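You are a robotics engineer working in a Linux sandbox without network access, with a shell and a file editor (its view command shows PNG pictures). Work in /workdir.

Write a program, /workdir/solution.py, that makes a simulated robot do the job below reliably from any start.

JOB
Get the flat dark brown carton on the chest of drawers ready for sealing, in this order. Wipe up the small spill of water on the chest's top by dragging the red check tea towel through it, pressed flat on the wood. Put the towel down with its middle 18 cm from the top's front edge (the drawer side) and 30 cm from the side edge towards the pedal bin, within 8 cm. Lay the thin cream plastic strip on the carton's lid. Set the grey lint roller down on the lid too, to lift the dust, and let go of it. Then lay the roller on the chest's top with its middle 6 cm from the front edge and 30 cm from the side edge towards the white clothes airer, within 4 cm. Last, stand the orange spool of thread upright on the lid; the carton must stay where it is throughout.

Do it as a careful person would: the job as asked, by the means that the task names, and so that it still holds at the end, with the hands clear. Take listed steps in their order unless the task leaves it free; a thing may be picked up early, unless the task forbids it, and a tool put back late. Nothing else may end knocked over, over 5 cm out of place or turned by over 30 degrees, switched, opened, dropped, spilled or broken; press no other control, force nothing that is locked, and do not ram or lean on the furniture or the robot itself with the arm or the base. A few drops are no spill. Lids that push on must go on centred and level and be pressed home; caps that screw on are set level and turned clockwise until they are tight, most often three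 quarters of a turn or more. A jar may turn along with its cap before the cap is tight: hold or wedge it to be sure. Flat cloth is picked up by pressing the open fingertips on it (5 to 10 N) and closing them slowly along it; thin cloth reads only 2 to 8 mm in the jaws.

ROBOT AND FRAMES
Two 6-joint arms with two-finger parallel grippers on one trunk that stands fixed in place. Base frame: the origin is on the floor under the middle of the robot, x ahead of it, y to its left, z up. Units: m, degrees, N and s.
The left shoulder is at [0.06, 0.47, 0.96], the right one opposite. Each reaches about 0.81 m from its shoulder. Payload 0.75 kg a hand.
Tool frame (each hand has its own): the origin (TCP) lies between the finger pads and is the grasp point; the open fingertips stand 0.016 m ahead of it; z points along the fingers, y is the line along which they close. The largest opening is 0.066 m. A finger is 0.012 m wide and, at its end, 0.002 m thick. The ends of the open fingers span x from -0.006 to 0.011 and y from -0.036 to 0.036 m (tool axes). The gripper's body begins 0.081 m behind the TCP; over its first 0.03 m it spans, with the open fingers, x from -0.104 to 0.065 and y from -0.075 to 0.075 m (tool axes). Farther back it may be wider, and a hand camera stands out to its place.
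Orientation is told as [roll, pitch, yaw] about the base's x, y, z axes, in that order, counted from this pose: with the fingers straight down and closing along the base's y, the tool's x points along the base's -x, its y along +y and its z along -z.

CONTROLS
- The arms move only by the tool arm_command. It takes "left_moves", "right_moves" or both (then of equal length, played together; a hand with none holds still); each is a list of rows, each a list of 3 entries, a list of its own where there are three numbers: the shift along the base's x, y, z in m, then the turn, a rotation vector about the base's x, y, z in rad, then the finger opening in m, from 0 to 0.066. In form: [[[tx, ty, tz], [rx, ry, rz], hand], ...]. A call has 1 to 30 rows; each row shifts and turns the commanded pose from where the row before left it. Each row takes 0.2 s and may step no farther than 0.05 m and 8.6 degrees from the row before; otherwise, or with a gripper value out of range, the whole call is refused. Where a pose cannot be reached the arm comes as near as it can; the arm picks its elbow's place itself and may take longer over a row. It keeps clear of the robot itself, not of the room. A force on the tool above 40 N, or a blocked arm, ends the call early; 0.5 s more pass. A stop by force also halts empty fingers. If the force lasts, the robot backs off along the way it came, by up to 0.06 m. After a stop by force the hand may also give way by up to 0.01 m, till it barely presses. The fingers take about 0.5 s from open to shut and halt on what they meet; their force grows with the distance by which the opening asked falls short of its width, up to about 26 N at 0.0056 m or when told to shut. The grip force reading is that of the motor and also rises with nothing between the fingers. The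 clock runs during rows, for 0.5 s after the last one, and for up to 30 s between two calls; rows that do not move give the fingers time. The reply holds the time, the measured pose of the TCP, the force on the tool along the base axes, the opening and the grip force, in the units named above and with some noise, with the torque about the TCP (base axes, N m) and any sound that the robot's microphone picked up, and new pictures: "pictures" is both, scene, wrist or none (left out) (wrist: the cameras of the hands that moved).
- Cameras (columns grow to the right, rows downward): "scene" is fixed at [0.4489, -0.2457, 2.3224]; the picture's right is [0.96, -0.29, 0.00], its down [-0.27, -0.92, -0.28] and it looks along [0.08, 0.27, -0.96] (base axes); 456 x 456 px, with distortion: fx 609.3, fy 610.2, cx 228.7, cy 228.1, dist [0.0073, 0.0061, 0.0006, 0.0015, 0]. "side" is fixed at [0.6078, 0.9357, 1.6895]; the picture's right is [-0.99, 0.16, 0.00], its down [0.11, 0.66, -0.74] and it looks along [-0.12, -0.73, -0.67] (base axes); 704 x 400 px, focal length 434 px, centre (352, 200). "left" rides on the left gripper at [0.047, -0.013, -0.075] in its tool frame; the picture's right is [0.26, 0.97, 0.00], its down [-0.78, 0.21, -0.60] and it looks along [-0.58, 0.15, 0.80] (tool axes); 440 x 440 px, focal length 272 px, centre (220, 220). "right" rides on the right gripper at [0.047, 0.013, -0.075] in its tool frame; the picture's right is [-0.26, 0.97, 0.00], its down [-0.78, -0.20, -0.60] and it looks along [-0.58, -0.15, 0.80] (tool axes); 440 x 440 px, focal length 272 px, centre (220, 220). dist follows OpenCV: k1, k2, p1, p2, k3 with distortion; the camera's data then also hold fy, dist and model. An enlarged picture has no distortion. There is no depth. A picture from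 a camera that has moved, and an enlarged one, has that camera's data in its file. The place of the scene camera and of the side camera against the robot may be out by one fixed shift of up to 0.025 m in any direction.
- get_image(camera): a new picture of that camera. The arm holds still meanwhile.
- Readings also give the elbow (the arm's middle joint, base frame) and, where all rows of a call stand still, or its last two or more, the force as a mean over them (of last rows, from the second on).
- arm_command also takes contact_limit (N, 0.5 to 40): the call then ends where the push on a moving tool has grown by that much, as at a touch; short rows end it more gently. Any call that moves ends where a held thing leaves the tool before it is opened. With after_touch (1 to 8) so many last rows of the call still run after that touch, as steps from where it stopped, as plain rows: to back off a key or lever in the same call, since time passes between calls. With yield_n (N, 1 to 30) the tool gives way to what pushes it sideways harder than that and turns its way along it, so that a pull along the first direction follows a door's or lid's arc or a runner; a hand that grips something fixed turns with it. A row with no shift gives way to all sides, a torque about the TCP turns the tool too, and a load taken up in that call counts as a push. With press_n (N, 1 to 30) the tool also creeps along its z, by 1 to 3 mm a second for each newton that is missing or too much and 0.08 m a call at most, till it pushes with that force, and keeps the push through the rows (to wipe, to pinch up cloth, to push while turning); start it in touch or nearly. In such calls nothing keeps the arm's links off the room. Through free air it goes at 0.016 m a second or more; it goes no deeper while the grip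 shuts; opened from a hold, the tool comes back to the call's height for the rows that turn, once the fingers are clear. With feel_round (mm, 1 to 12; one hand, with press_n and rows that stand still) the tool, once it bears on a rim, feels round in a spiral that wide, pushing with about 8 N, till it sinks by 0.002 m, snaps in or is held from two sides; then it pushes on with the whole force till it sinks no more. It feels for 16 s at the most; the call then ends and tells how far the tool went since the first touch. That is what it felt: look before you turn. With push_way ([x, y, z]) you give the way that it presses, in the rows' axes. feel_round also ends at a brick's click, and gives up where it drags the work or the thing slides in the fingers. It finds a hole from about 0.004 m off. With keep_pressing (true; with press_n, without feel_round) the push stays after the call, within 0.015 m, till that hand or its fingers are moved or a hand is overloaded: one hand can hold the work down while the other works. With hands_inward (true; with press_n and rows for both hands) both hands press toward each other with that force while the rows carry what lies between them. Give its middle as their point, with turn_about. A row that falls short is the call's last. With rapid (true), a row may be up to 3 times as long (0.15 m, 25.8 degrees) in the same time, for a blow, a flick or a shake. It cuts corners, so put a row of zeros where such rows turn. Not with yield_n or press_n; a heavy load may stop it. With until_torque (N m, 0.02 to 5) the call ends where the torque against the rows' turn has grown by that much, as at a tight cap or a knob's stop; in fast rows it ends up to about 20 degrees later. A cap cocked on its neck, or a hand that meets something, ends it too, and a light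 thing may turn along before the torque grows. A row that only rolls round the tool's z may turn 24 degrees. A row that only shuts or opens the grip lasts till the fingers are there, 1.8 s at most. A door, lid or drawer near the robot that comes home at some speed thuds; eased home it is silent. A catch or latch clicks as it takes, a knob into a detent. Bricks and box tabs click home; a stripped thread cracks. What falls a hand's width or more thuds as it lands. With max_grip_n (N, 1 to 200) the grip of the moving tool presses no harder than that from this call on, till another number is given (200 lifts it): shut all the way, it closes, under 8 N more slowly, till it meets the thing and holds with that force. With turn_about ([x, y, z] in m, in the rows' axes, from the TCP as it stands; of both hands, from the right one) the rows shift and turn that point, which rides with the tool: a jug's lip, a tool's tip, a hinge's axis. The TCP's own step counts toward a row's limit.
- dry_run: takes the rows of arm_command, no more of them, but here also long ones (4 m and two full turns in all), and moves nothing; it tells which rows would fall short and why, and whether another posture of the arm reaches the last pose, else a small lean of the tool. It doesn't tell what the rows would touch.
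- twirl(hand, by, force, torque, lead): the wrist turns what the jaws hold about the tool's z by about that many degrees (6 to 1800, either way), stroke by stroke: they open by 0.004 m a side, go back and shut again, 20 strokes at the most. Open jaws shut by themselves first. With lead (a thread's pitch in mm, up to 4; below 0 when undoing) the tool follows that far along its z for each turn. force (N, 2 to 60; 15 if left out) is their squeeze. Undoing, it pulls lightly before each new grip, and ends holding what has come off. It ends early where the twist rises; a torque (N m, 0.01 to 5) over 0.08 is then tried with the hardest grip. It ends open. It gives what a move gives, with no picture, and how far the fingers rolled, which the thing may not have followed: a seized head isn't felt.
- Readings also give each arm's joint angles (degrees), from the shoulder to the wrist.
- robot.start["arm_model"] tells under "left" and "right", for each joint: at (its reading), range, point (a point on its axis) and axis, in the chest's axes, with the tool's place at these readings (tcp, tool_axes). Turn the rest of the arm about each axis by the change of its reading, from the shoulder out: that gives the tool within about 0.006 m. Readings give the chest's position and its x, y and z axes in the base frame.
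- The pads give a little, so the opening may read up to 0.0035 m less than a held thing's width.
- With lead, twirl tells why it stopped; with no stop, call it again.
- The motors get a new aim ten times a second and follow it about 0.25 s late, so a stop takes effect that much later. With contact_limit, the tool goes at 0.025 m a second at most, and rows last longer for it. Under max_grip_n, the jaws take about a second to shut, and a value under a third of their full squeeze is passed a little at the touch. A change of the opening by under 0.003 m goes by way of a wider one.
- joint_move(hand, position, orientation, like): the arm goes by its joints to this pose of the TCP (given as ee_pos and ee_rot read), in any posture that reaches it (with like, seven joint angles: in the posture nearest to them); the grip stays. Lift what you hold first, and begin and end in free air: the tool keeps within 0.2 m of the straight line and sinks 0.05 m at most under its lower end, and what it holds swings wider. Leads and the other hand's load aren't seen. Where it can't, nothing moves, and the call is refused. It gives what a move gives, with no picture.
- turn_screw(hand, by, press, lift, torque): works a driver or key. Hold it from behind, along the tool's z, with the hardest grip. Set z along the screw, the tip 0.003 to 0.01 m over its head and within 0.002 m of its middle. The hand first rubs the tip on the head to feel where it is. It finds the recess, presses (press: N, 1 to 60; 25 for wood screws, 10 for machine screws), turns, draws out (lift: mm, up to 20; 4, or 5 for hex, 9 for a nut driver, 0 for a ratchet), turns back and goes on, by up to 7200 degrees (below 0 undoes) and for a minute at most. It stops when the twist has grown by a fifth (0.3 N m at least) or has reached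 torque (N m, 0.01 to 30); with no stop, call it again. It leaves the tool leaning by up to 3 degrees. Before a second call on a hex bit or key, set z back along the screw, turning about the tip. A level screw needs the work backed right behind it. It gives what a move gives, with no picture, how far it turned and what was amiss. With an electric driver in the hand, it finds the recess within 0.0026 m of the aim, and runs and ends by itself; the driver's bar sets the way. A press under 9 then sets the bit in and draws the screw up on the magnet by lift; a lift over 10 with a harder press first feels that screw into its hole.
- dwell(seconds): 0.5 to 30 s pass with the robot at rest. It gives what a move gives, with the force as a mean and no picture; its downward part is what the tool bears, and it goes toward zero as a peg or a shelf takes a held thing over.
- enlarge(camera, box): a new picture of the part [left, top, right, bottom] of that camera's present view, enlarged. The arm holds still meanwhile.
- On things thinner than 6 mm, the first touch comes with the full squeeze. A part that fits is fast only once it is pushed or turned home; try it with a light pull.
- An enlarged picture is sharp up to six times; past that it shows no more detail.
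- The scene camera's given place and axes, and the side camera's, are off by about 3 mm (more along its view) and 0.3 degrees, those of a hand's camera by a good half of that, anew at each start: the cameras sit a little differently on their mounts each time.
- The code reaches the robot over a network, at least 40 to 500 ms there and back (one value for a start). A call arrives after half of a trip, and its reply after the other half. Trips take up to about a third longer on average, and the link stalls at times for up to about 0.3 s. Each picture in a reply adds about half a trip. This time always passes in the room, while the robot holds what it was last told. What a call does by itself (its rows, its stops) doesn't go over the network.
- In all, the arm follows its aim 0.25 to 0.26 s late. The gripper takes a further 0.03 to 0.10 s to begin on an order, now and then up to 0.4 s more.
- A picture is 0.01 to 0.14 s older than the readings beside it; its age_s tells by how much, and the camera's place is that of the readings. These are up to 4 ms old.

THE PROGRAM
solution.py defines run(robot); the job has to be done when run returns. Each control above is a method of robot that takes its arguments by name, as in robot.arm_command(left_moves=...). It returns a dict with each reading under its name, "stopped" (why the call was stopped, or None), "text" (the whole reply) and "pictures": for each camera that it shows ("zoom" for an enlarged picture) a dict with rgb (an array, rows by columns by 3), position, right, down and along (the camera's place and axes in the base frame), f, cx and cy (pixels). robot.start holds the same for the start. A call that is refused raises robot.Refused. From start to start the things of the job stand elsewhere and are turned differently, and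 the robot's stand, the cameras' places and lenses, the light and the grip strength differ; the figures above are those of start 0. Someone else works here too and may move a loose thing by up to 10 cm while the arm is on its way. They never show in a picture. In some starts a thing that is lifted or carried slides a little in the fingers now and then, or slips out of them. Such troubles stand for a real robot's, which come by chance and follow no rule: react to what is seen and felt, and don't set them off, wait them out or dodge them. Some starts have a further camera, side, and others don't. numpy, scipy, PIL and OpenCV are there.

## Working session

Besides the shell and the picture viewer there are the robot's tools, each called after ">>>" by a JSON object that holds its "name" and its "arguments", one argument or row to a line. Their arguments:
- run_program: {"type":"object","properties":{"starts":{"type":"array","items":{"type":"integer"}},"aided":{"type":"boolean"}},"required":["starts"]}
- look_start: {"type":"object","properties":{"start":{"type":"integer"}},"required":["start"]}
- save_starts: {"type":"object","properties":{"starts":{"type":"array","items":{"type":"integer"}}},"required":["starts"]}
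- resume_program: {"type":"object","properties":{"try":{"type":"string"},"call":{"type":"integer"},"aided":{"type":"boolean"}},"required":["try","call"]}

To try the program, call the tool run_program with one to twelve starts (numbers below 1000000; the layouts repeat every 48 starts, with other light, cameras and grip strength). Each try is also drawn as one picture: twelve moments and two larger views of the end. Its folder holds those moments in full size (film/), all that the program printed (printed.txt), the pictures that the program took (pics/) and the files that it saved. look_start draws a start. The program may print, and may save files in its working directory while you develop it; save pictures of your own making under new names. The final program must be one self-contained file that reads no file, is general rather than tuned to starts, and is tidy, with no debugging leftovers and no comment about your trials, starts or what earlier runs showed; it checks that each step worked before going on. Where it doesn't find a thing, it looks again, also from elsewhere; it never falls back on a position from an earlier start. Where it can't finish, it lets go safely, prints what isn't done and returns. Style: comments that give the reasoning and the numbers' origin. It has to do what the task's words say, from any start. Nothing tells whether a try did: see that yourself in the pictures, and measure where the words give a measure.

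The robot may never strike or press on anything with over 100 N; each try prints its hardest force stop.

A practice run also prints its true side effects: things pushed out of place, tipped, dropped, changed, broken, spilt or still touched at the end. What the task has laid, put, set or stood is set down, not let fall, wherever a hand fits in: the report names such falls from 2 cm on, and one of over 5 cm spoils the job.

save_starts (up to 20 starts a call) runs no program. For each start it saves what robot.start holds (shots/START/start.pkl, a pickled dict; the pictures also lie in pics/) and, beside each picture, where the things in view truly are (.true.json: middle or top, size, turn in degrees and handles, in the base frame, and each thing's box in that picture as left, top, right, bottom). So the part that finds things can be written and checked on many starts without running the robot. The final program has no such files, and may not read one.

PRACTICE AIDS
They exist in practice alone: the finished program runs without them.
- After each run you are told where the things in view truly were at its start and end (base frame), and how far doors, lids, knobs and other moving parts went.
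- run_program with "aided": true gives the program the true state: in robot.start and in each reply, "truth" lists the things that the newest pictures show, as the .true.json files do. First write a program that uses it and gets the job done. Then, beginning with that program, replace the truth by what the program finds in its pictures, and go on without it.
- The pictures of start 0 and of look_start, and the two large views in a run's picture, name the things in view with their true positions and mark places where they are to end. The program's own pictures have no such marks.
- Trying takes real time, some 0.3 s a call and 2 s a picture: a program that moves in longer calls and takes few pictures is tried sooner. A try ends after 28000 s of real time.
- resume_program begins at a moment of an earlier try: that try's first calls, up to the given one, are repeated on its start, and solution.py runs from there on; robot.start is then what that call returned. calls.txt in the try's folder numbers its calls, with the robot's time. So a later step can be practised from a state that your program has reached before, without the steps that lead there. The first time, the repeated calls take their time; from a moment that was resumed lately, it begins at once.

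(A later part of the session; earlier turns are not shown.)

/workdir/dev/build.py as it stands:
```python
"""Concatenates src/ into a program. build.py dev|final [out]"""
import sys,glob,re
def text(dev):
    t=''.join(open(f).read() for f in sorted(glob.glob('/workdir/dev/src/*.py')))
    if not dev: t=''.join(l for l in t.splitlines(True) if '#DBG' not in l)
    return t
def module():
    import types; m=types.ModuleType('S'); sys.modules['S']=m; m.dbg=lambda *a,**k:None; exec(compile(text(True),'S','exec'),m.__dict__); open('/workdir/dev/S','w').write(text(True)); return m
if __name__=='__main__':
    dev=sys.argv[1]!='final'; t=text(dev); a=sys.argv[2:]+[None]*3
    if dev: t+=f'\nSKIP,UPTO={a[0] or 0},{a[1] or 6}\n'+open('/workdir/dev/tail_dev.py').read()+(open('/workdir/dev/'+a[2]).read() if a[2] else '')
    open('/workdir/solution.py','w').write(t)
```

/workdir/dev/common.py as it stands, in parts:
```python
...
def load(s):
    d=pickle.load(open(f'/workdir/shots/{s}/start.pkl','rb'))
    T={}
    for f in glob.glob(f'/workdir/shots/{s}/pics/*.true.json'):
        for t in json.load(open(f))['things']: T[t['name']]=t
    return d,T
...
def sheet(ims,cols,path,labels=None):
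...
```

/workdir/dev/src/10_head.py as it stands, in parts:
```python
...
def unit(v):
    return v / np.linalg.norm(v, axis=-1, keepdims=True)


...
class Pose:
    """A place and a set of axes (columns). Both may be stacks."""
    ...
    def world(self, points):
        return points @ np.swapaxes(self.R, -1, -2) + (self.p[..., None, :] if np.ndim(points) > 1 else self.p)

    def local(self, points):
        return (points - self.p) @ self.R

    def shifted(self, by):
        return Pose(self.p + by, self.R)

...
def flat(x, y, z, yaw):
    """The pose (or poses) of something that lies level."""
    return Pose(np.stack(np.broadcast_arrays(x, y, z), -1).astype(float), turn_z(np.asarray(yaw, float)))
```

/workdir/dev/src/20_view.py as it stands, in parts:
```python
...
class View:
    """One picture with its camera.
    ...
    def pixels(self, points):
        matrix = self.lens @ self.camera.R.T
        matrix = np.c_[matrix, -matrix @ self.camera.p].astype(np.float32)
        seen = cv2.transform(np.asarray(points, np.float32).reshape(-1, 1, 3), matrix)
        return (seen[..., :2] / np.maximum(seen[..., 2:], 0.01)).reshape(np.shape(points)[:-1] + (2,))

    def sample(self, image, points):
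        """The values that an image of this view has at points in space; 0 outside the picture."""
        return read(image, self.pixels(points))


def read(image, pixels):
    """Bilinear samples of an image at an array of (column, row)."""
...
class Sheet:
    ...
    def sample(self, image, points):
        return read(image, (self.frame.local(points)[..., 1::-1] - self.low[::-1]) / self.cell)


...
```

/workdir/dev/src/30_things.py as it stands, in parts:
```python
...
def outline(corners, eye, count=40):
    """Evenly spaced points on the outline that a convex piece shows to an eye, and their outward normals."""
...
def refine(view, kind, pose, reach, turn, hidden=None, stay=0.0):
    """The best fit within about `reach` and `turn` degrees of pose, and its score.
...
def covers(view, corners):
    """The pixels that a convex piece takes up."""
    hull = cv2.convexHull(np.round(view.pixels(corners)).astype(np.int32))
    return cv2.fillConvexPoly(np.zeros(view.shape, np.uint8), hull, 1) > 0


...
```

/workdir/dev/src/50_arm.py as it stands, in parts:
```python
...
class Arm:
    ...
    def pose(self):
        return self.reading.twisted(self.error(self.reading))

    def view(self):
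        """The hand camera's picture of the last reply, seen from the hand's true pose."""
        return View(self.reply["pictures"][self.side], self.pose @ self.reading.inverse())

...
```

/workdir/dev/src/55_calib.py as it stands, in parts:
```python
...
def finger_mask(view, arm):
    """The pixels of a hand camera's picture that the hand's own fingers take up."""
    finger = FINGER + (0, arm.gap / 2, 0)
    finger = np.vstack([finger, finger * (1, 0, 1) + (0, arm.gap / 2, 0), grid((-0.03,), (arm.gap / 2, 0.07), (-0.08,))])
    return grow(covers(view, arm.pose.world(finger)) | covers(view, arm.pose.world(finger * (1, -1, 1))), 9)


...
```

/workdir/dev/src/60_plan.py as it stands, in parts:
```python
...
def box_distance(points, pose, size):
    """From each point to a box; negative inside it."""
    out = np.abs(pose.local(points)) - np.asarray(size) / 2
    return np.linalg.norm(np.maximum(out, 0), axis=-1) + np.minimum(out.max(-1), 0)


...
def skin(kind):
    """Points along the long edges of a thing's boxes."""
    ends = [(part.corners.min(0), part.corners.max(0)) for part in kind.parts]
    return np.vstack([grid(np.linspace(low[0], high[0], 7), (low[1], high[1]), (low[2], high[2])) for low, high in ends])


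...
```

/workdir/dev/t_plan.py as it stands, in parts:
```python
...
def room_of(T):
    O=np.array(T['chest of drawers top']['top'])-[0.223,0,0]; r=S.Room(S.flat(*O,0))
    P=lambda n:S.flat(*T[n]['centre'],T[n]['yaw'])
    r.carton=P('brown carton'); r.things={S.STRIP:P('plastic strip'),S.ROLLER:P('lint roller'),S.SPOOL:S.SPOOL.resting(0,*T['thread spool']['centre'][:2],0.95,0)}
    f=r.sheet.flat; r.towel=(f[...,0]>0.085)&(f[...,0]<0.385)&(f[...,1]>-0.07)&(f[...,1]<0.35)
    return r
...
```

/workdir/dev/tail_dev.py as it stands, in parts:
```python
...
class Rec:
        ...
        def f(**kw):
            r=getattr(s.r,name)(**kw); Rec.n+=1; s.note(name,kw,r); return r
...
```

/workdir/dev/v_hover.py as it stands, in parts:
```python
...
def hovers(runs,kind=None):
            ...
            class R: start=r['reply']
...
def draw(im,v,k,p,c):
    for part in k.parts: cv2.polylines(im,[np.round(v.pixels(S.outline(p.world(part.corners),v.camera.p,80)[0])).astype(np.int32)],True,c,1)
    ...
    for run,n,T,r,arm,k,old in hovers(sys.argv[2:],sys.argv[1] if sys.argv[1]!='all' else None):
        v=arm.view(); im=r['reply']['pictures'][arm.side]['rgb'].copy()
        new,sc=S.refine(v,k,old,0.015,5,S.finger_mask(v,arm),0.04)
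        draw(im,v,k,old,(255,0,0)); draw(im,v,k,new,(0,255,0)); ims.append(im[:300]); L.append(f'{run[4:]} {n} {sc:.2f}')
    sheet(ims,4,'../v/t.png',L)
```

View /workdir/v/t.png

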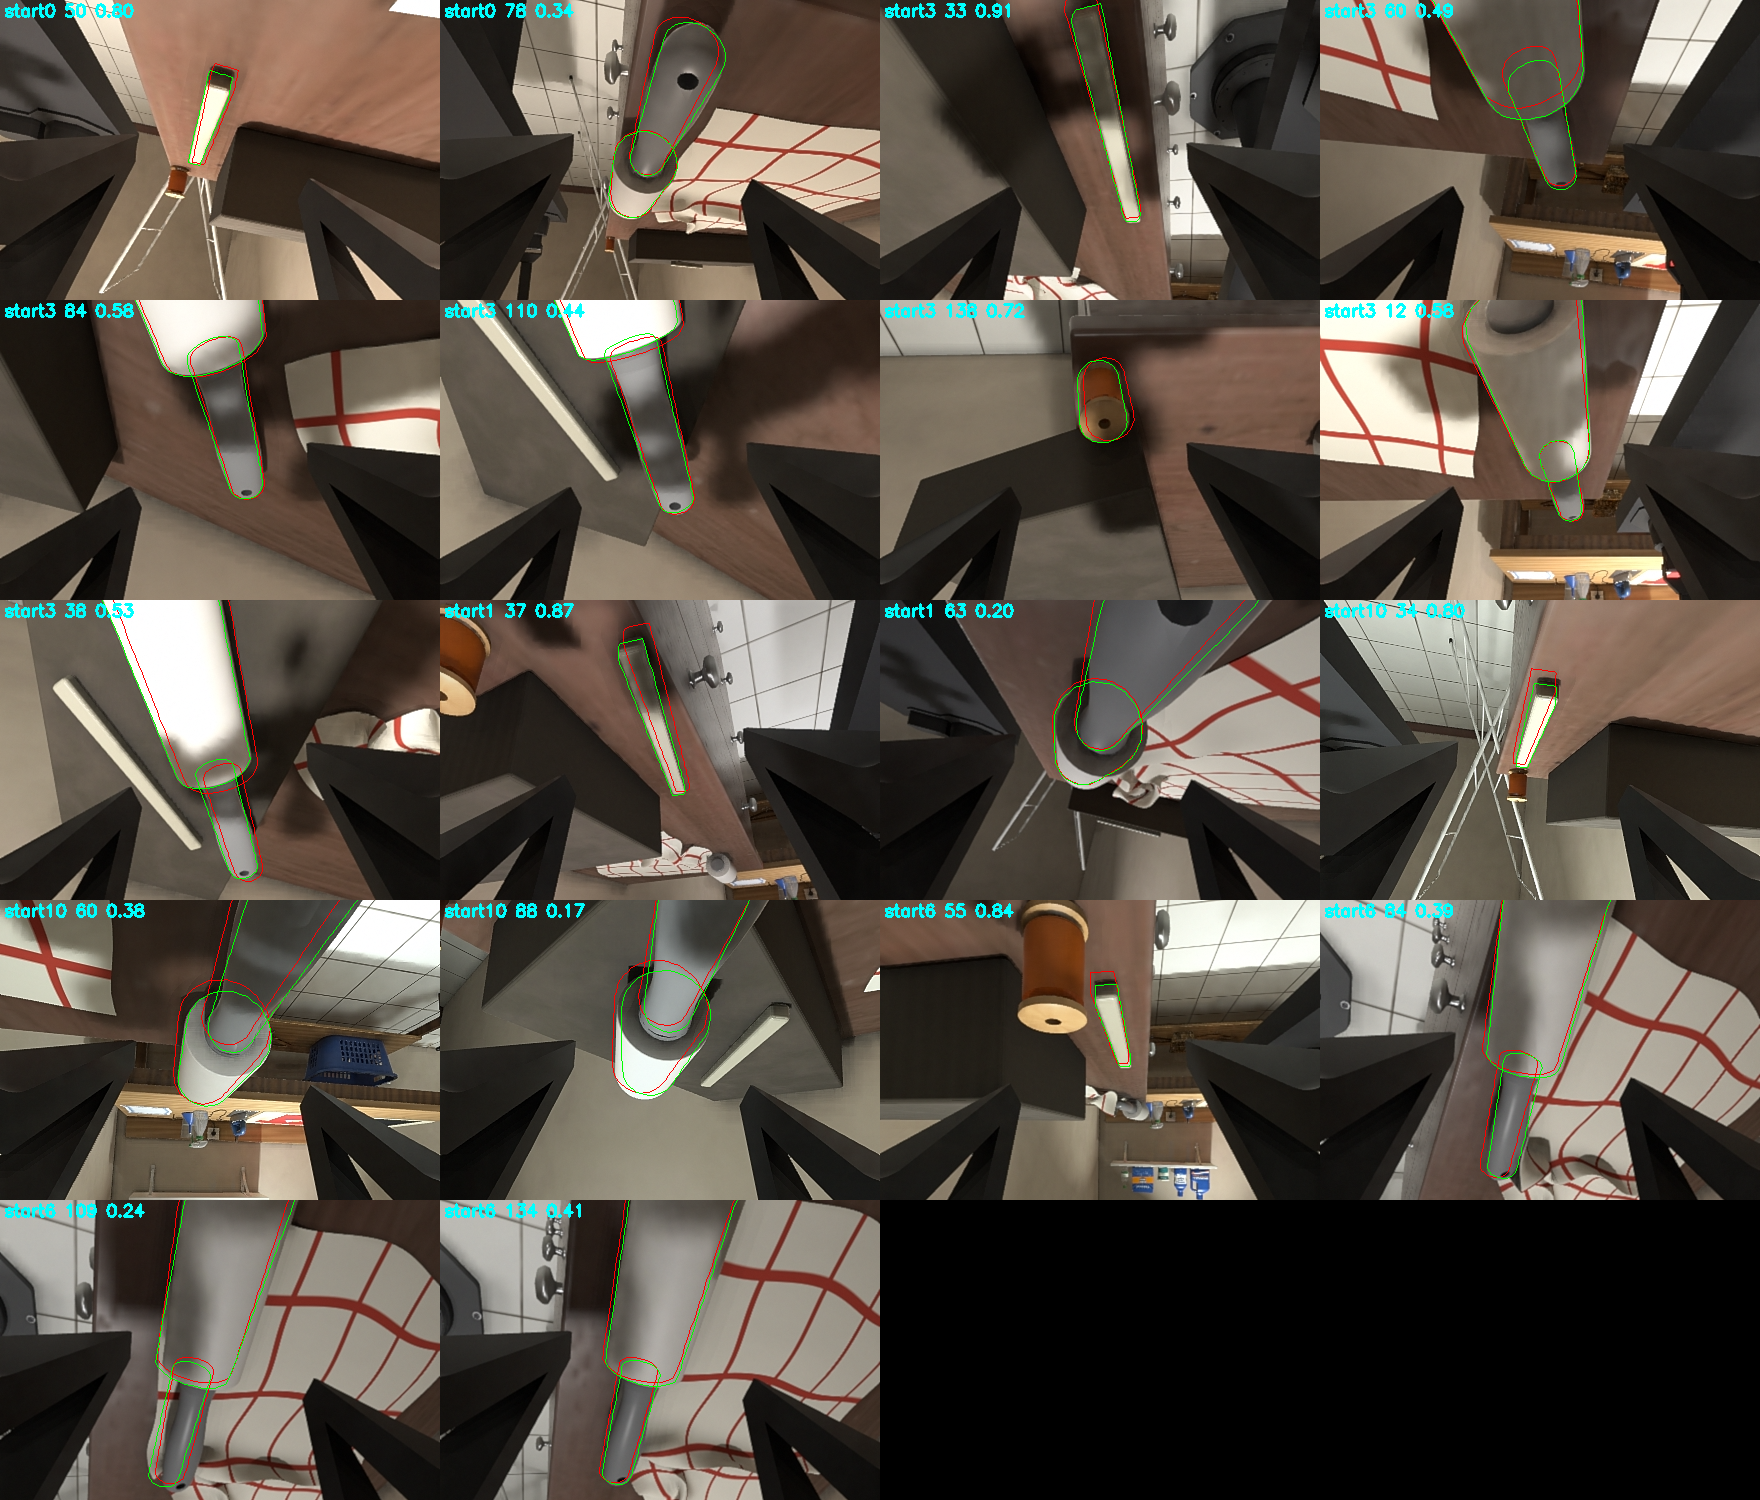

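```bash
cd /workdir/dev; mkdir -p bak; cp -r src bak/src_a; cat > t_edge.py <<'EOF'
from v_hover import *
import time
def edge_score(view, kind, pose, shifts, width, hidden=None):
    total = seen = count = 0
    free = np.float32(np.ones(view.shape) if hidden is None else ~hidden)
    parts=sorted((pose.world(part.corners) for part in kind.parts), key=lambda c: np.linalg.norm(c.mean(0)-view.camera.p))
    for k,corners in enumerate(parts):
        points, normals = S.outline(corners, view.camera.p, 60)
        if k:
            keep=view.sample(S.covers(view,parts[0]),points)<0.5
            points,normals=points[keep],normals[keep]
            if not keep.any(): continue
        px=[view.pixels(shifts[:, None] + points + side * width * normals) for side in (-3,-1,1,3)]
        c=np.array([S.read(view.colour,p) for p in px])*W
        d=np.linalg.norm(np.diff(c,axis=0),axis=-1)
        step=d[1]-np.minimum(d[0],d[2]) if MODE==0 else d[1]-(d[0]+d[2])/2
        valid=(S.read(free,px[0])>0.99)&(S.read(free,px[3])>0.99)
        total=total+np.sum(np.tanh(np.maximum(step,0)/SAT)*valid,1); seen=seen+valid.sum(1); count+=len(points)
    return total/np.maximum(seen,0.5*count)
H=list(hovers('008_start0 008_start3 010_start3 011_start1 011_start10 011_start2 011_start6 011_start9'.split()))
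S.rim_score=edge_score
for MODE,SAT,W in ((1,0.15,(1,3,2)),(1,0.3,(1,3,2)),(0,0.25,(1,3,2))):
    rng=np.random.default_rng(0); print(MODE,SAT,W); ims=[];L=[]
    for run,n,T,r,arm,k,old in H:
        v=arm.view(); fm=S.finger_mask(v,arm); t=time.time()
        new,sc=S.refine(v,k,old,0.009,3,fm,0.04); t=time.time()-t
        neg=[]
        for i in range(12):
            a=rng.uniform(0,6.28); d=rng.uniform(0.03,0.1); sh=np.array([np.cos(a),np.sin(a),0])*d
            if k is not S.SPOOL and abs(sh@old.R[:,1])<0.02: continue
            neg.append(S.refine(v,k,old.shifted(sh),0.009,3,fm,0.04)[1])
        tr=np.array(T[N[k.name]]['centre'])+r['shift']
        print(run,n,k.name,f'{sc:.2f} neg',np.sort(neg)[::-1][:3].round(2),'moved',((new.p-old.p)@old.R*1000).round()[:2],'err',((new.p-tr)@old.R*1000).round()[:2],f'{t:.2f}s')
        im=r['reply']['pictures'][arm.side]['rgb'].copy(); draw(im,v,k,old,(255,0,0)); draw(im,v,k,new,(0,255,0)); ims.append(im[:300]); L.append(f'{run[4:]} {n} {sc:.2f}')
    sheet(ims,4,f'../v/t{MODE}{SAT}.png',L)
EOF
python t_edge.py
```

```text
1 0.15 (1, 3, 2)
008_start0 50 strip 1.00 neg [0.72 0.6  0.54] moved [-2.  3.] err [0. 4.] 0.05s
008_start0 78 roller 0.61 neg [0.52 0.44 0.43] moved [4. 1.] err [ 5. -1.] 0.11s
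008_start3 33 strip 0.87 neg [0.62 0.62 0.55] moved [ 6. -0.] err [ 6. -1.] 0.04s
008_start3 60 roller 0.51 neg [0.42 0.39 0.33] moved [-9.  1.] err [2. 3.] 0.11s
008_start3 84 roller 0.58 neg [0.34 0.31 0.26] moved [ 1. -1.] err [ 3. -3.] 0.11s
008_start3 110 roller 0.51 neg [0.34 0.33 0.32] moved [ 2. -0.] err [ 3. -2.] 0.12s
008_start3 138 spool 0.79 neg [0.55 0.44 0.27] moved [ 0. -3.] err [0. 2.] 0.01s
010_start3 12 roller 0.80 neg [0.39 0.38 0.38] moved [-0. -1.] err [2. 1.] 0.09s
010_start3 38 roller 0.74 neg [0.34 0.33 0.25] moved [4. 4.] err [6. 1.] 0.12s
011_start1 37 strip 0.92 neg [0.55 0.3  0.29] moved [10. -6.] err [ 5. -0.] 0.05s
011_start1 63 roller 0.47 neg [0.42 0.39 0.33] moved [-2.  3.] err [ 1. -1.] 0.10s
011_start10 34 strip 0.91 neg [0.53 0.48 0.46] moved [-8. -5.] err [-10.  -5.] 0.06s
011_start10 60 roller 0.47 neg [0.39 0.39 0.38] moved [7. 5.] err [6. 5.] 0.12s
011_start10 88 roller 0.39 neg [0.31 0.29 0.27] moved [10.  5.] err [16.  7.] 0.11s
011_start6 55 strip 0.94 neg [0.47 0.46 0.42] moved [8. 1.] err [8. 5.] 0.04s
011_start6 84 roller 0.52 neg [0.36 0.35 0.34] moved [-2. -2.] err [ 6. -0.] 0.10s
011_start6 109 roller 0.40 neg [0.48 0.47 0.39] moved [-4. -3.] err [ 5. -1.] 0.12s
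011_start6 134 roller 0.56 neg [0.39 0.39 0.39] moved [-3. -3.] err [ 5. -1.] 0.11s
1 0.3 (1, 3, 2)
008_start0 50 strip 0.97 neg [0.63 0.51 0.5 ] moved [-2.  3.] err [-1.  4.] 0.04s
008_start0 78 roller 0.50 neg [0.46 0.39 0.36] moved [3. 1.] err [ 4. -1.] 0.10s
008_start3 33 strip 0.78 neg [0.56 0.54 0.48] moved [ 7. -0.] err [ 7. -1.] 0.04s
008_start3 60 roller 0.45 neg [0.35 0.31 0.27] moved [-9.  1.] err [2. 3.] 0.10s
008_start3 84 roller 0.52 neg [0.26 0.25 0.24] moved [ 1. -1.] err [ 3. -3.] 0.11s
008_start3 110 roller 0.46 neg [0.28 0.27 0.21] moved [2. 3.] err [2. 0.] 0.13s
008_start3 138 spool 0.68 neg [0.46 0.37 0.27] moved [ 0. -3.] err [0. 2.] 0.01s
010_start3 12 roller 0.68 neg [0.43 0.37 0.32] moved [ 1. -1.] err [3. 1.] 0.10s
010_start3 38 roller 0.64 neg [0.29 0.29 0.2 ] moved [4. 4.] err [6. 1.] 0.09s
011_start1 37 strip 0.80 neg [0.51 0.19 0.19] moved [10. -6.] err [ 5. -0.] 0.03s
011_start1 63 roller 0.36 neg [0.39 0.32 0.28] moved [-2.  3.] err [ 1. -1.] 0.09s
011_start10 34 strip 0.80 neg [0.43 0.4  0.4 ] moved [-6. -5.] err [-9. -5.] 0.05s
011_start10 60 roller 0.43 neg [0.38 0.3  0.28] moved [7. 5.] err [6. 5.] 0.11s
011_start10 88 roller 0.29 neg [0.25 0.23 0.21] moved [6. 4.] err [12.  6.] 0.11s
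011_start6 55 strip 0.84 neg [0.39 0.38 0.36] moved [9. 0.] err [9. 4.] 0.06s
011_start6 84 roller 0.41 neg [0.31 0.29 0.29] moved [-2. -2.] err [ 6. -0.] 0.11s
011_start6 109 roller 0.32 neg [0.37 0.36 0.35] moved [-4. -3.] err [ 5. -1.] 0.08s
011_start6 134 roller 0.44 neg [0.4  0.35 0.35] moved [-3. -3.] err [ 5. -1.] 0.07s
0 0.25 (1, 3, 2)
008_start0 50 strip 0.99 neg [0.77 0.62 0.59] moved [-2.  3.] err [0. 4.] 0.05s
008_start0 78 roller 0.73 neg [0.62 0.47 0.46] moved [2. 1.] err [ 3. -1.] 0.14s
008_start3 33 strip 0.97 neg [0.61 0.61 0.61] moved [ 6. -0.] err [ 6. -1.] 0.04s
008_start3 60 roller 0.74 neg [0.48 0.45 0.41] moved [-8. -0.] err [3. 2.] 0.11s
008_start3 84 roller 0.72 neg [0.38 0.37 0.37] moved [0. 2.] err [ 3. -0.] 0.11s
008_start3 110 roller 0.66 neg [0.43 0.36 0.33] moved [2. 1.] err [ 2. -1.] 0.13s
008_start3 138 spool 0.93 neg [0.53 0.48 0.32] moved [ 0. -3.] err [0. 2.] 0.01s
010_start3 12 roller 0.88 neg [0.49 0.42 0.41] moved [ 1. -0.] err [3. 1.] 0.11s
010_start3 38 roller 0.84 neg [0.34 0.33 0.29] moved [4. 4.] err [6. 2.] 0.14s
011_start1 37 strip 0.95 neg [0.58 0.49 0.34] moved [ 5. -6.] err [ 1. -0.] 0.05s
011_start1 63 roller 0.58 neg [0.52 0.41 0.38] moved [-0.  3.] err [ 3. -1.] 0.14s
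011_start10 34 strip 0.93 neg [0.54 0.53 0.5 ] moved [-8. -5.] err [-10.  -5.] 0.06s
011_start10 60 roller 0.64 neg [0.44 0.44 0.39] moved [7. 5.] err [6. 6.] 0.13s
011_start10 88 roller 0.43 neg [0.37 0.33 0.32] moved [7. 4.] err [13.  6.] 0.09s
011_start6 55 strip 0.93 neg [0.51 0.5  0.49] moved [7. 1.] err [7. 5.] 0.05s
011_start6 84 roller 0.57 neg [0.49 0.44 0.42] moved [-2. -3.] err [ 6. -1.] 0.10s
011_start6 109 roller 0.48 neg [0.5  0.49 0.47] moved [-4. -3.] err [ 5. -1.] 0.12s
011_start6 134 roller 0.59 neg [0.51 0.49 0.49] moved [-3. -3.] err [ 5. -1.] 0.08s
```

```bash
cd /workdir/dev; cat > v_roller.py <<'EOF'
from common import *; import sys,build; S=build.module()
ims=[]
for run in '008_start0 011_start1 011_start10 011_start9'.split():
    log=pickle.load(open(f'/workdir/runs/{run}/log.pkl','rb'))
    sv=[r for n,_,T,r in log if n=='survey'][0]
    name,n,T,r=[e for e in log if e[0]=='enlarge'][0]
    v=S.View(r['pictures']['zoom'],S.Pose(sv['move'],np.eye(3))); t=T['lint roller']
    sh=sv['chest'][0]-(np.array(T['chest of drawers top']['top'])-[0.223,0,0])
    p=S.flat(*(np.array(t['centre'])+sh),t['yaw']); print(run,t)
    xs=np.arange(-0.13,0.13,0.00025); ys=np.arange(-0.04,0.04,0.00025)
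    P=p.world(np.dstack([*np.meshgrid(xs,ys),np.zeros((len(ys),len(xs)))]))
    im=S.read(r['pictures']['zoom']['rgb'],v.pixels(P)); im=(255*(im/255)**0.7).astype(np.uint8).copy()
    for x in np.arange(-0.12,0.121,0.01): c=int((x+0.13)/0.00025); cv2.line(im,(c,0),(c,20 if abs(x)<1e-6 else 8),(0,255,0),1)
    for y in np.arange(-0.03,0.031,0.01): c=int((y+0.04)/0.00025); cv2.line(im,(0,c),(12,c),(0,255,0),1)
    ims.append(im)
sheet(ims,1,'../v/t.png')
EOF
python v_roller.py
```

```text
008_start0 {'name': 'lint roller', 'centre': [0.369, 0.486, 0.976], 'size': [0.217, 0.051, 0.051], 'yaw': -91.0, 'tilt': 0, 'foot_top_z': [0.95, 1.001], 'handles': [[0.37, 0.542, 0.976]]}
011_start1 {'name': 'lint roller', 'centre': [0.428, 0.349, 0.976], 'size': [0.217, 0.051, 0.051], 'yaw': -91.0, 'tilt': 0, 'foot_top_z': [0.95, 1.001], 'handles': [[0.429, 0.405, 0.976]]}
011_start10 {'name': 'lint roller', 'centre': [0.433, 0.652, 0.976], 'size': [0.217, 0.051, 0.051], 'yaw': 89.0, 'tilt': 0, 'foot_top_z': [0.95, 1.001], 'handles': [[0.432, 0.596, 0.976]]}
011_start9 {'name': 'lint roller', 'centre': [0.411, 0.39, 0.976], 'size': [0.217, 0.051, 0.051], 'yaw': -102.0, 'tilt': 0, 'foot_top_z': [0.95, 1.001], 'handles': [[0.423, 0.445, 0.976]]}
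```

View /workdir/v/t.png

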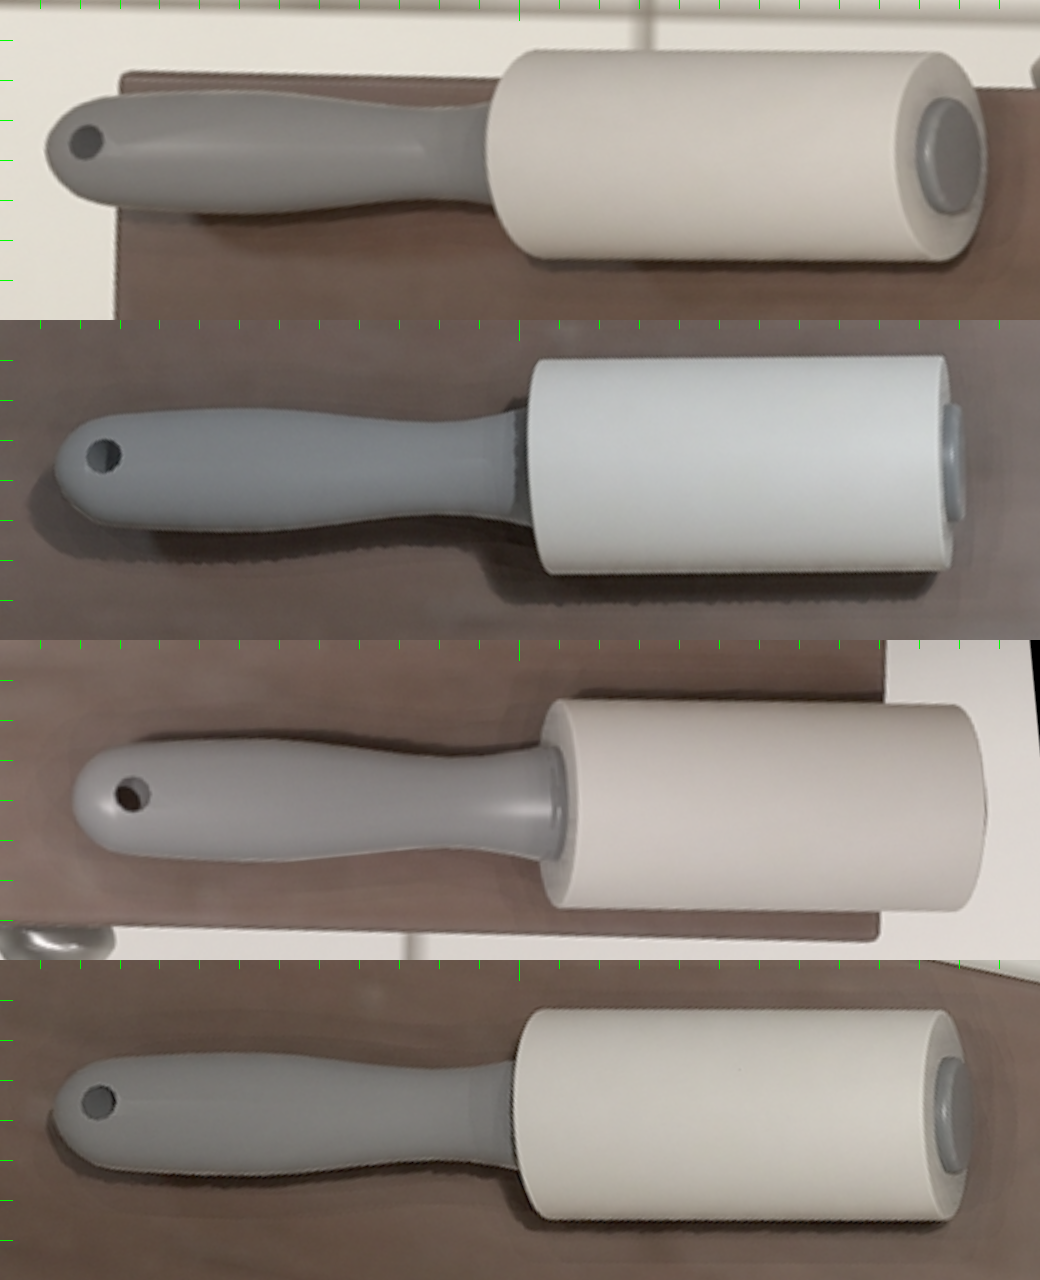

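```bash
cd /workdir/dev; cat > v_spool.py <<'EOF'
from common import *; import sys,build; S=build.module()
ims=[];L=[]
for run in '008_start0 008_start3 011_start1 011_start10 011_start9 011_start2 011_start6 011_start7'.split():
    log=pickle.load(open(f'/workdir/runs/{run}/log.pkl','rb'))
    sv=[r for n,_,T,r in log if n=='survey'][0]
    for name,n,T,r in [e for e in log if e[0]=='enlarge']:
        v=S.View(r['pictures']['zoom'],S.Pose(sv['move'],np.eye(3))); t=T['thread spool']
        sh=sv['chest'][0]-(np.array(T['chest of drawers top']['top'])-[0.223,0,0])
        c=np.array(t['centre'])+sh; q=v.pixels(c)
        if v.focal>2500 and (q>100).all() and (q<356).all(): break
    else: continue
    # plane through the axis, facing the camera
    side=S.unit(np.cross(S.UP,c-v.camera.p)); up=S.unit(np.cross(c-v.camera.p,side))
    xs=np.arange(-0.04,0.04,0.0002); P=c+xs[None,:,None]*side-xs[:,None,None]*up
    im=S.read(r['pictures']['zoom']['rgb'],v.pixels(P)); im=(255*(im/255)**0.7).astype(np.uint8).copy()
    for x in np.arange(-0.04,0.041,0.005): k=int((x+0.04)/0.0002); cv2.line(im,(k,390),(k,400),(0,255,0),1); cv2.line(im,(0,k),(8,k),(0,255,0),1)
    ims.append(im); L.append(run[4:]+f' {np.degrees(np.arccos(-S.unit(c-v.camera.p)[2])):.0f}'); print(t)
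log=pickle.load(open(f'/workdir/runs/011_start6/log.pkl','rb'))
r=[r for n,_,T,r in log if n=='hover'][0]; im=r['reply']['pictures'][r['side']]['rgb'][:140,110:250]; ims.append(cv2.resize(im,(400,400),interpolation=cv2.INTER_CUBIC)); L.append('hand')
sheet(ims,3,'../v/t.png',L)
EOF
python v_spool.py | head -2
```

```text
{'name': 'thread spool', 'centre': [0.364, -0.156, 0.971], 'size': [0.028, 0.028, 0.043], 'yaw': -64.0, 'tilt': 0, 'foot_top_z': [0.95, 0.993]}
{'name': 'thread spool', 'centre': [0.327, -0.633, 0.971], 'size': [0.028, 0.028, 0.043], 'yaw': 23.0, 'tilt': 0, 'foot_top_z': [0.95, 0.993]}
```

View /workdir/v/t.png

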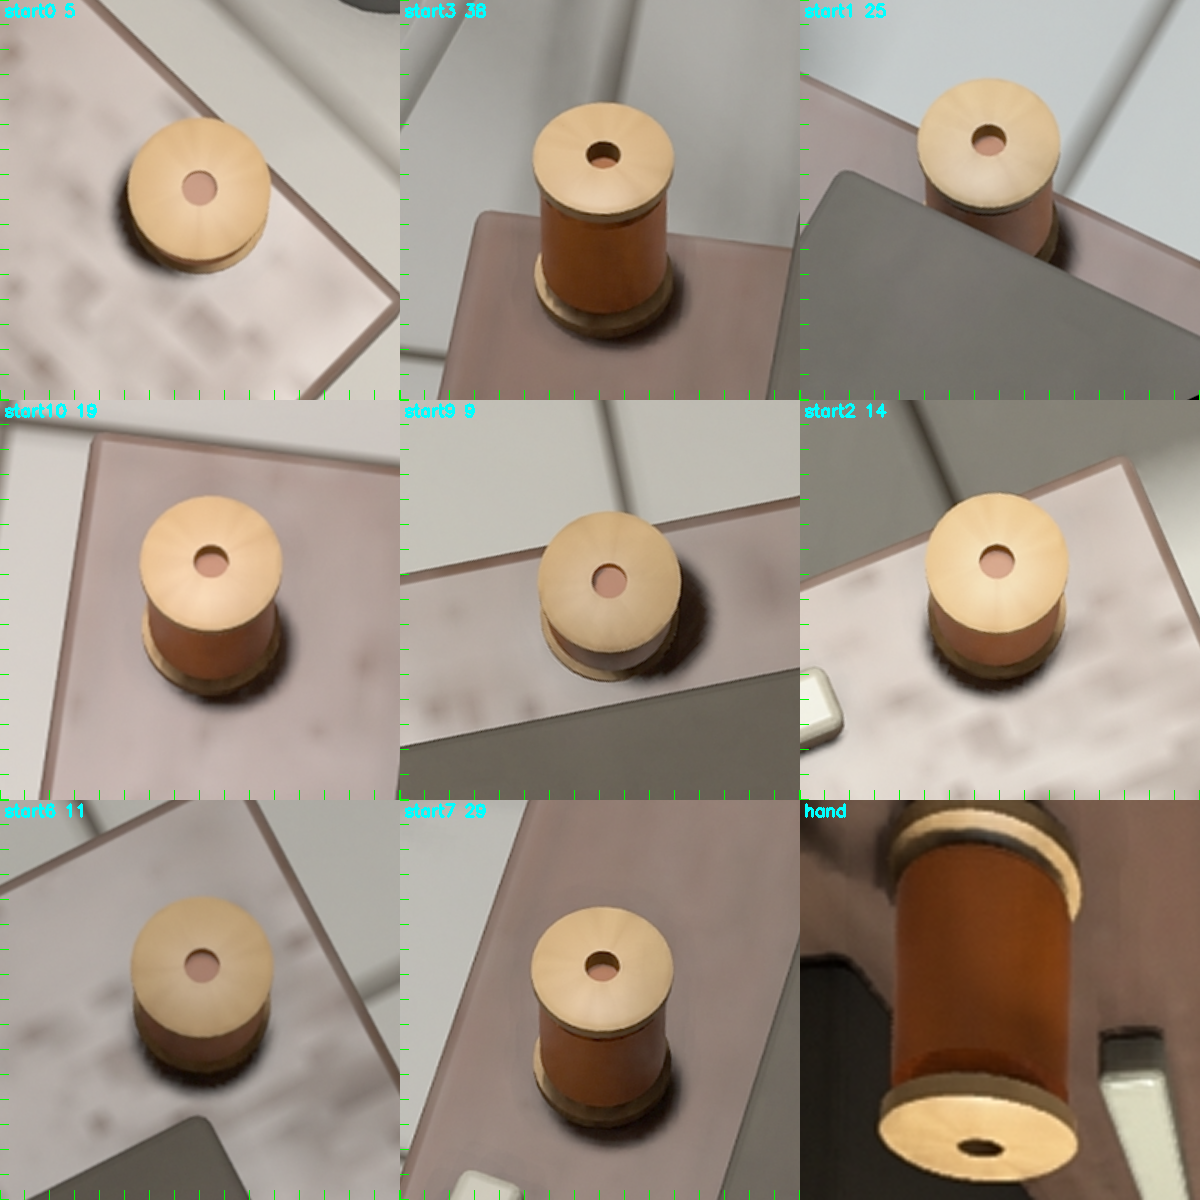

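```bash
cd /workdir/dev; grep -n "" ../runs/011_start6/log.txt | sed -n '/plan strip/,/plan roller/p' | cut -d: -f2- | cut -c1-175 | head -42; python - <<'EOF'
from common import *
print('start O | carton u v yaw | strip u v yaw | spool u v | roller u v yaw | gap strip-carton')
import build; S=build.module()
from t_plan import room_of
for s in range(36):
    d,T=load(s); r=room_of(T); f=lambda p:' '.join(f'{x*1000:4.0f}' for x in r.chest.local(p.p)[:2])+f' {p.yaw:4.0f}'
    g=lambda k:S.box_distance(r.things[k].world(S.skin(k)),r.carton,S.CARTON).min()*1000
    print(f'{s:2d}',r.chest.p[:2].round(2),'|',f(r.carton),'|',f(r.things[S.STRIP]),'|',f(r.things[S.SPOOL])[:9],'|',f(r.things[S.ROLLER]),f'| {g(S.STRIP):.0f} {g(S.SPOOL):.0f}')
EOF
```

```text
 49  93.5 plan strip right  c19 g54 x-79 t51 l12 r0.45/0.55 >[235 -274 81] y45
 51 108.8     mv r 7 [-208 -385 221] e[-2 -5 4] 1.5d F [-9, -9, -13] g 0.0658 r0.516    
 51 108.8   sight right [ 0.1 -1.2  0.2] [14 9 1] 0.59 True
 52 112.9     mv r 6 [-126 -283 221] e[1 -3 4] 0.6d F [0, 2, 6] g 0.0658 r0.510    
 52 112.9   sight right [-0.7 -1.5  0.4] [18 16 -1] 0.35 True
 53 115.2     mv r 5 [-181 -336 203] e[5 4 -14] 1.7d F [5, 4, -2] g 0.0658 r0.513    
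 53 115.2   sight right [-0.1 -1.6  0.3] [15 10 -3] 0.38 True
 53 115.2   cal [0.1, -0.0, -0.1, -1.0, -0.7, -0.4, 6.0, 7.3, 0.6] shift [18 10 0]
 54 118.1     mv r 8 [-23 -510 183] e[-8 -1 6] 1.4d F [-12, 2, -7] g 0.0658 r0.458    
 55 120.4     mv r 8 [11 -392 82] e[5 -4 4] 0.6d F [-1, -1, 5] g 0.0658 r0.438    
 55 120.4   hover strip 0.84 moved [-1 14 0] err[-5 14 0] 0deg tilt0
 56 122.4     mv r 4 [8 -362 70] e[-1 1 1] 0.5d F [-2, -1, 3] g 0.0541 r0.436   IN[-27 -5 136]t0y90 
 57 123.7     mv r 3 [11 -337 43] e[-3 -2 -3] 0.3d F [-8, -5, 0] g 0.0541 r0.437   IN[-32 -8 100]t0y90 
 58 124.6     mv r 1 [14 -335 46] e[1 1 -1] 0.5d F [-14, -5, -2] g 0.0541 r0.441   IN[-30 -4 99]t0y90 
 59 125.7     mv r 2 [15 -317 31] e[-2 -1 0] 0.4d F [-14, -6, 1] g 0.054 r0.443   IN[-29 -7 76]t0y90 
 60 126.8     mv r 2 [19 -307 26] e[0 -3 4] 0.5d F [-16, -14, 5] g 0.0541 r0.446   IN[-27 -3 65]t0y90 CARTON4 
 61 127.7     mv r 1 [21 -305 26] e[2 -1 4] 0.6d F [-17, -13, 6] g 0.0541 r0.448   IN[-26 -1 63]t0y90 CARTON6 
 62 128.6     mv r 1 [21 -305 26] e[3 -0 4] 0.6d F [-2, -9, 12] g 0.0544 r0.448   IN[-26 -1 63]t0y90 CARTON7 
 62 128.6   at off(tool) [-2 -3 -2] [25 -240 6]y90.0 t0
 63 129.8     mv r 5 [21 -302 24]  F [4, 2, 0] g 0.035 r0.448   IN[-25 -2 60]t0y90 CARTON7 STOP stopped in row 3 (right hand): the force on the tool passed its limit at 40 N (
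 64 130.9     mv r 1 [21 -303 24]  F [-2, -1, 1] g 0.0137 r0.448   IN[-25 -6 61]t2y91 CARTON7 
 64 130.9   closed 0.0137 [29 -240 6]y91.0 t2
 65 132.2     mv r 3 [19 -305 41] e[0 -0 -16] 1.7d F [0, 2, -8] g 0.0134 r0.458   IN[-25 -6 62]t6y91 CARTON7 
 66 133.7     mv r 4 [25 -302 138] e[6 3 2] 0.5d F [1, 0, -8] g 0.0132 r0.499   IN[-26 -7 62]t7y90 CARTON7 
 67 135.8     mv r 7 [172 -332 153] e[-8 -4 14] 1.9d F [-19, -10, -7] g 0.0132 r0.553   IN[-30 0 64]t10y45 CARTON7 
 68 137.1     mv r 3 [180 -325 130] e[0 3 6] 0.9d F [2, 2, 7] g 0.0132 r0.551   IN[-29 -0 64]t8y45 CARTON7 
 69 138.1     mv r 1 [181 -328 123] e[1 -0 -1] 0.3d F [4, 0, 6] g 0.0132 r0.550   IN[-30 -1 64]t8y45 CARTON7 
 70 139.2     mv r 2 [180 -329 104] e[0 -1 -4] 0.5d F [6, 4, 5] g 0.0132 r0.542   IN[-30 -1 64]t8y45 CARTON7 
 71 140.1     mv r 1 [179 -329 104] e[-0 -1 -4] 0.7d F [-16, -6, -5] g 0.0132 r0.542   IN[-30 0 64]t8y45 CARTON7 
 72 140.9     mv r 1 [182 -328 107] e[3 -1 8] 0.7d F [2, 0, 4] g 0.0132 r0.542   IN[-30 0 64]t8y44 CARTON7 
 72 140.9   down off(tool) [-7 -4 -4] [233 -284 91]y44.0 t8
 73 143.5     mv r 5 [183 -328 108]  F [8, 4, 5] g 0.054 r0.542   IN[-22 1 71]t0y44 CARTON7 
 74 144.6     mv r 2 [182 -328 111] e[-1 -0 -9] 0.7d F [-15, -7, -7] g 0.054 r0.545   IN[-20 1 73]t0y44 CARTON7 
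 75 146.5     mv r 5 [147 -348 144] e[3 6 -13] 1.3d F [20, 11, 4] g 0.054 r0.526   IN[-20 -3 125]t0y44 CARTON7 
 76 147.8     mv r 3 [106 -380 194] e[3 -1 7] 0.6d F [15, 8, 5] g 0.054 r0.509    CARTON7 
 77 150.7     mv r 11 [-371 -353 218] e[-4 -2 18] 1.9d F [-1, -10, -10] g 0.0661 r0.486    CARTON7 
 79 150.7   find roller 0.40 err[-3 8 -1] -1deg tilt0
 80 150.7   find roller 0.39 err[-3 8 -1] -1deg tilt0
 81 150.7   find spool 0.62 err[-2 -1 0] tilt0
 82 150.7   find strip 0.91 err[-1 -2 0] -0deg tilt0
 82 150.7 survey towel [212 132] true [201 118 4]y t carton err[-1 -2 0] 0deg tilt0 [256 -257 37]y-180.0 t0 | strip [234 -285 81]y44.0 t0 | roller [36 214 26]y101.0 t0 | spool
 82 150.7 done lay the strip on the lid
start O | carton u v yaw | strip u v yaw | spool u v | roller u v yaw | gap strip-cartonTraceback (most recent call last):
  File "<stdin>", line 8, in <module>
KeyError: Kind(name='strip', parts=[Part(corners=array([[-0.085, -0.007, -0.006],
       [-0.085, -0.007,  0.006],
       [-0.085,  0.007, -0.006],
       [-0.085,  0.007,  0.006],
       [ 0.085, -0.007, -0.006],
       [ 0.085, -0.007,  0.006],
       [ 0.085,  0.007, -0.006],
       [ 0.085,  0.007,  0.006]]), tint=(1, -4, 0), low=(-0.5, -0.08, -0.2), high=(1, 0.04, 0.15))], rests=[(0.006, 0, array([  0.,   4.,   8.,  12.,  16.,  20.,  24.,  28.,  32.,  36.,  40.,
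        44.,  48.,  52.,  56.,  60.,  64.,  68.,  72.,  76.,  80.,  84.,
        88.,  92.,  96., 100., 104., 108., 112., 116., 120., 124., 128.,
       132., 136., 140., 144., 148., 152., 156., 160., 164., 168., 172.,
       176.]))], width=0.014, feet=(-0.07, 0.07), holds=(0, 0.02, -0.02, 0.04, -0.04, 0.06, -0.06), lean=12, roomy=0.03)
```

```bash
cd /workdir/dev; python - <<'EOF'
from t_plan import *
print('start O | carton u v yaw | strip u v yaw | spool u v | roller u v yaw | gap strip,spool-carton')
for s in range(36):
    d,T=load(s); r=room_of(T); f=lambda p:' '.join(f'{x*1000:4.0f}' for x in r.chest.local(p.p)[:2])+f' {p.yaw:4.0f}'
    g=lambda k:S.box_distance(r.things[k].world(S.skin(k)),r.carton,S.CARTON).min()*1000
    print(f'{s:2d}',' '.join(f'{x:5.2f}' for x in r.chest.p[:2]),'|',f(r.carton),'|',f(r.things[S.STRIP]),'|',f(r.things[S.SPOOL])[:9],'|',f(r.things[S.ROLLER]),f'| {g(S.STRIP):.0f} {g(S.SPOOL):.0f}')
EOF
```

```text
start O | carton u v yaw | strip u v yaw | spool u v | roller u v yaw | gap strip,spool-carton
 0  0.35  0.20 |  250 -260  180 |   44 -185   86 |   14 -356 |   19  286  -91 | 19 42
 1  0.35  0.10 |  250 -260  180 |   25 -263   79 |   86 -385 |   78  249  -91 | 22 16
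 2  0.35  0.10 |  251 -241   -4 |   25 -240   90 |   20 -362 |   77  268  -88 | 33 40
 3  0.30 -0.25 |  250 -260 -180 |   25 -240   90 |   27 -383 |   52  274  -81 | 38 33
 4  0.30  0.15 |  250 -260  180 |   18 -213  -99 |   16 -364 |   42  253  -84 | 37 41
 5  0.30  0.25 |  250 -260  180 |   21 -176   97 |   30 -378 |   43  319   97 | 32 28
 6  0.45  0.15 |  250 -260  180 |   25 -240   90 |   40 -370 |   36  214  101 | 38 17
 7  0.40  0.05 |  250 -260  180 |   11 -200  -85 |   31 -319 |   34  221  100 | 45 26
 8  0.35  0.10 |  250 -260  180 |   38 -195  -86 |   17 -369 |   77  286  -89 | 19 40
 9  0.35  0.20 |  250 -260  180 |   22 -295  -90 |  158 -383 |   61  190 -102 | 41 14
10  0.40  0.35 |  250 -260  180 |   17 -211   94 |   28 -359 |   33  302   89 | 40 29
11  0.40  0.05 |  249 -273  176 |   20 -140  -79 |   26 -381 |   47  180  -94 | 29 26
12  0.35  0.15 |  232 -294    0 |   23 -211   95 |   13 -361 |   70  225   96 | 15 25
13  0.35 -0.30 |  250 -260 -180 |    7 -271  -88 |   70 -387 |   77  315  -95 | 53 19
14  0.40  0.15 |  250 -260  180 |    9 -195   91 |   30 -359 |   72  224   86 | 53 27
15  0.35  0.20 |  250 -260  180 |   23 -190   72 |   16 -351 |   37  298   89 | 32 40
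16  0.40  0.05 |  250 -260 -180 |   25 -240   90 |   20 -356 |   53  228   93 | 38 37
17  0.40  0.15 |  250 -260  180 |   39 -210  -93 |   39 -345 |   50  232  112 | 23 18
18  0.35  0.10 |  251 -302    7 |   25 -240   90 |   23 -356 |   36  313   80 | 30 38
19  0.35  0.20 |  241 -241 -177 |   25 -240   90 |   15 -375 |   38  242  -90 | 24 41
20  0.30  0.25 |  250 -260  180 |   25 -240   90 |   18 -367 |   57  196  -89 | 38 39
21  0.40  0.15 |  250 -260  180 |   25 -240   90 |   13 -362 |   64  320   99 | 38 44
22  0.35  0.20 |  250 -260  180 |    9 -240   85 |   40 -370 |   41  303  110 | 47 17
23  0.35  0.10 |  250 -260  180 |   35 -238  -98 |   40 -370 |   53  219  -90 | 19 17
24  0.35  0.20 |  250 -260  180 |   25 -240   90 |   10 -378 |   74  285   96 | 38 47
25  0.40  0.05 |  250 -296  167 |   25 -240   90 |   12 -381 |   61  226  105 | 26 34
26  0.35  0.10 |  250 -260  180 |   13 -199   92 |  101 -389 |   50  250   90 | 47 20
27  0.35 -0.30 |  250 -260 -180 |   25 -240   90 |   32 -384 |   43  298  112 | 38 29
28  0.35  0.20 |  250 -260  180 |   25 -240   90 |   15 -358 |   33  265   78 | 38 41
29  0.30  0.05 |  248 -288 -169 |   25 -240   90 |   16 -379 |   43  312  106 | 23 49
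30  0.30  0.25 |  250 -260  180 |   21 -228  -78 |   29 -366 |   53  255   94 | 24 28
31  0.40  0.15 |  250 -260  180 |   31 -258   77 |   40 -370 |   32  203  -81 | 13 17
32  0.30  0.05 |  254 -327   -1 |   25 -240   90 |   25 -368 |   53  205  106 | 42 35
33  0.35  0.10 |  252 -285 -177 |   29 -235   87 |   35 -376 |   45  319  105 | 30 27
34  0.35  0.10 |  250 -260  180 |   27 -230  -93 |   36 -358 |   72  317  -95 | 33 20
35  0.40  0.20 |  249 -290 -179 |   23 -198   96 |   17 -352 |   59  259  -91 | 30 39
```

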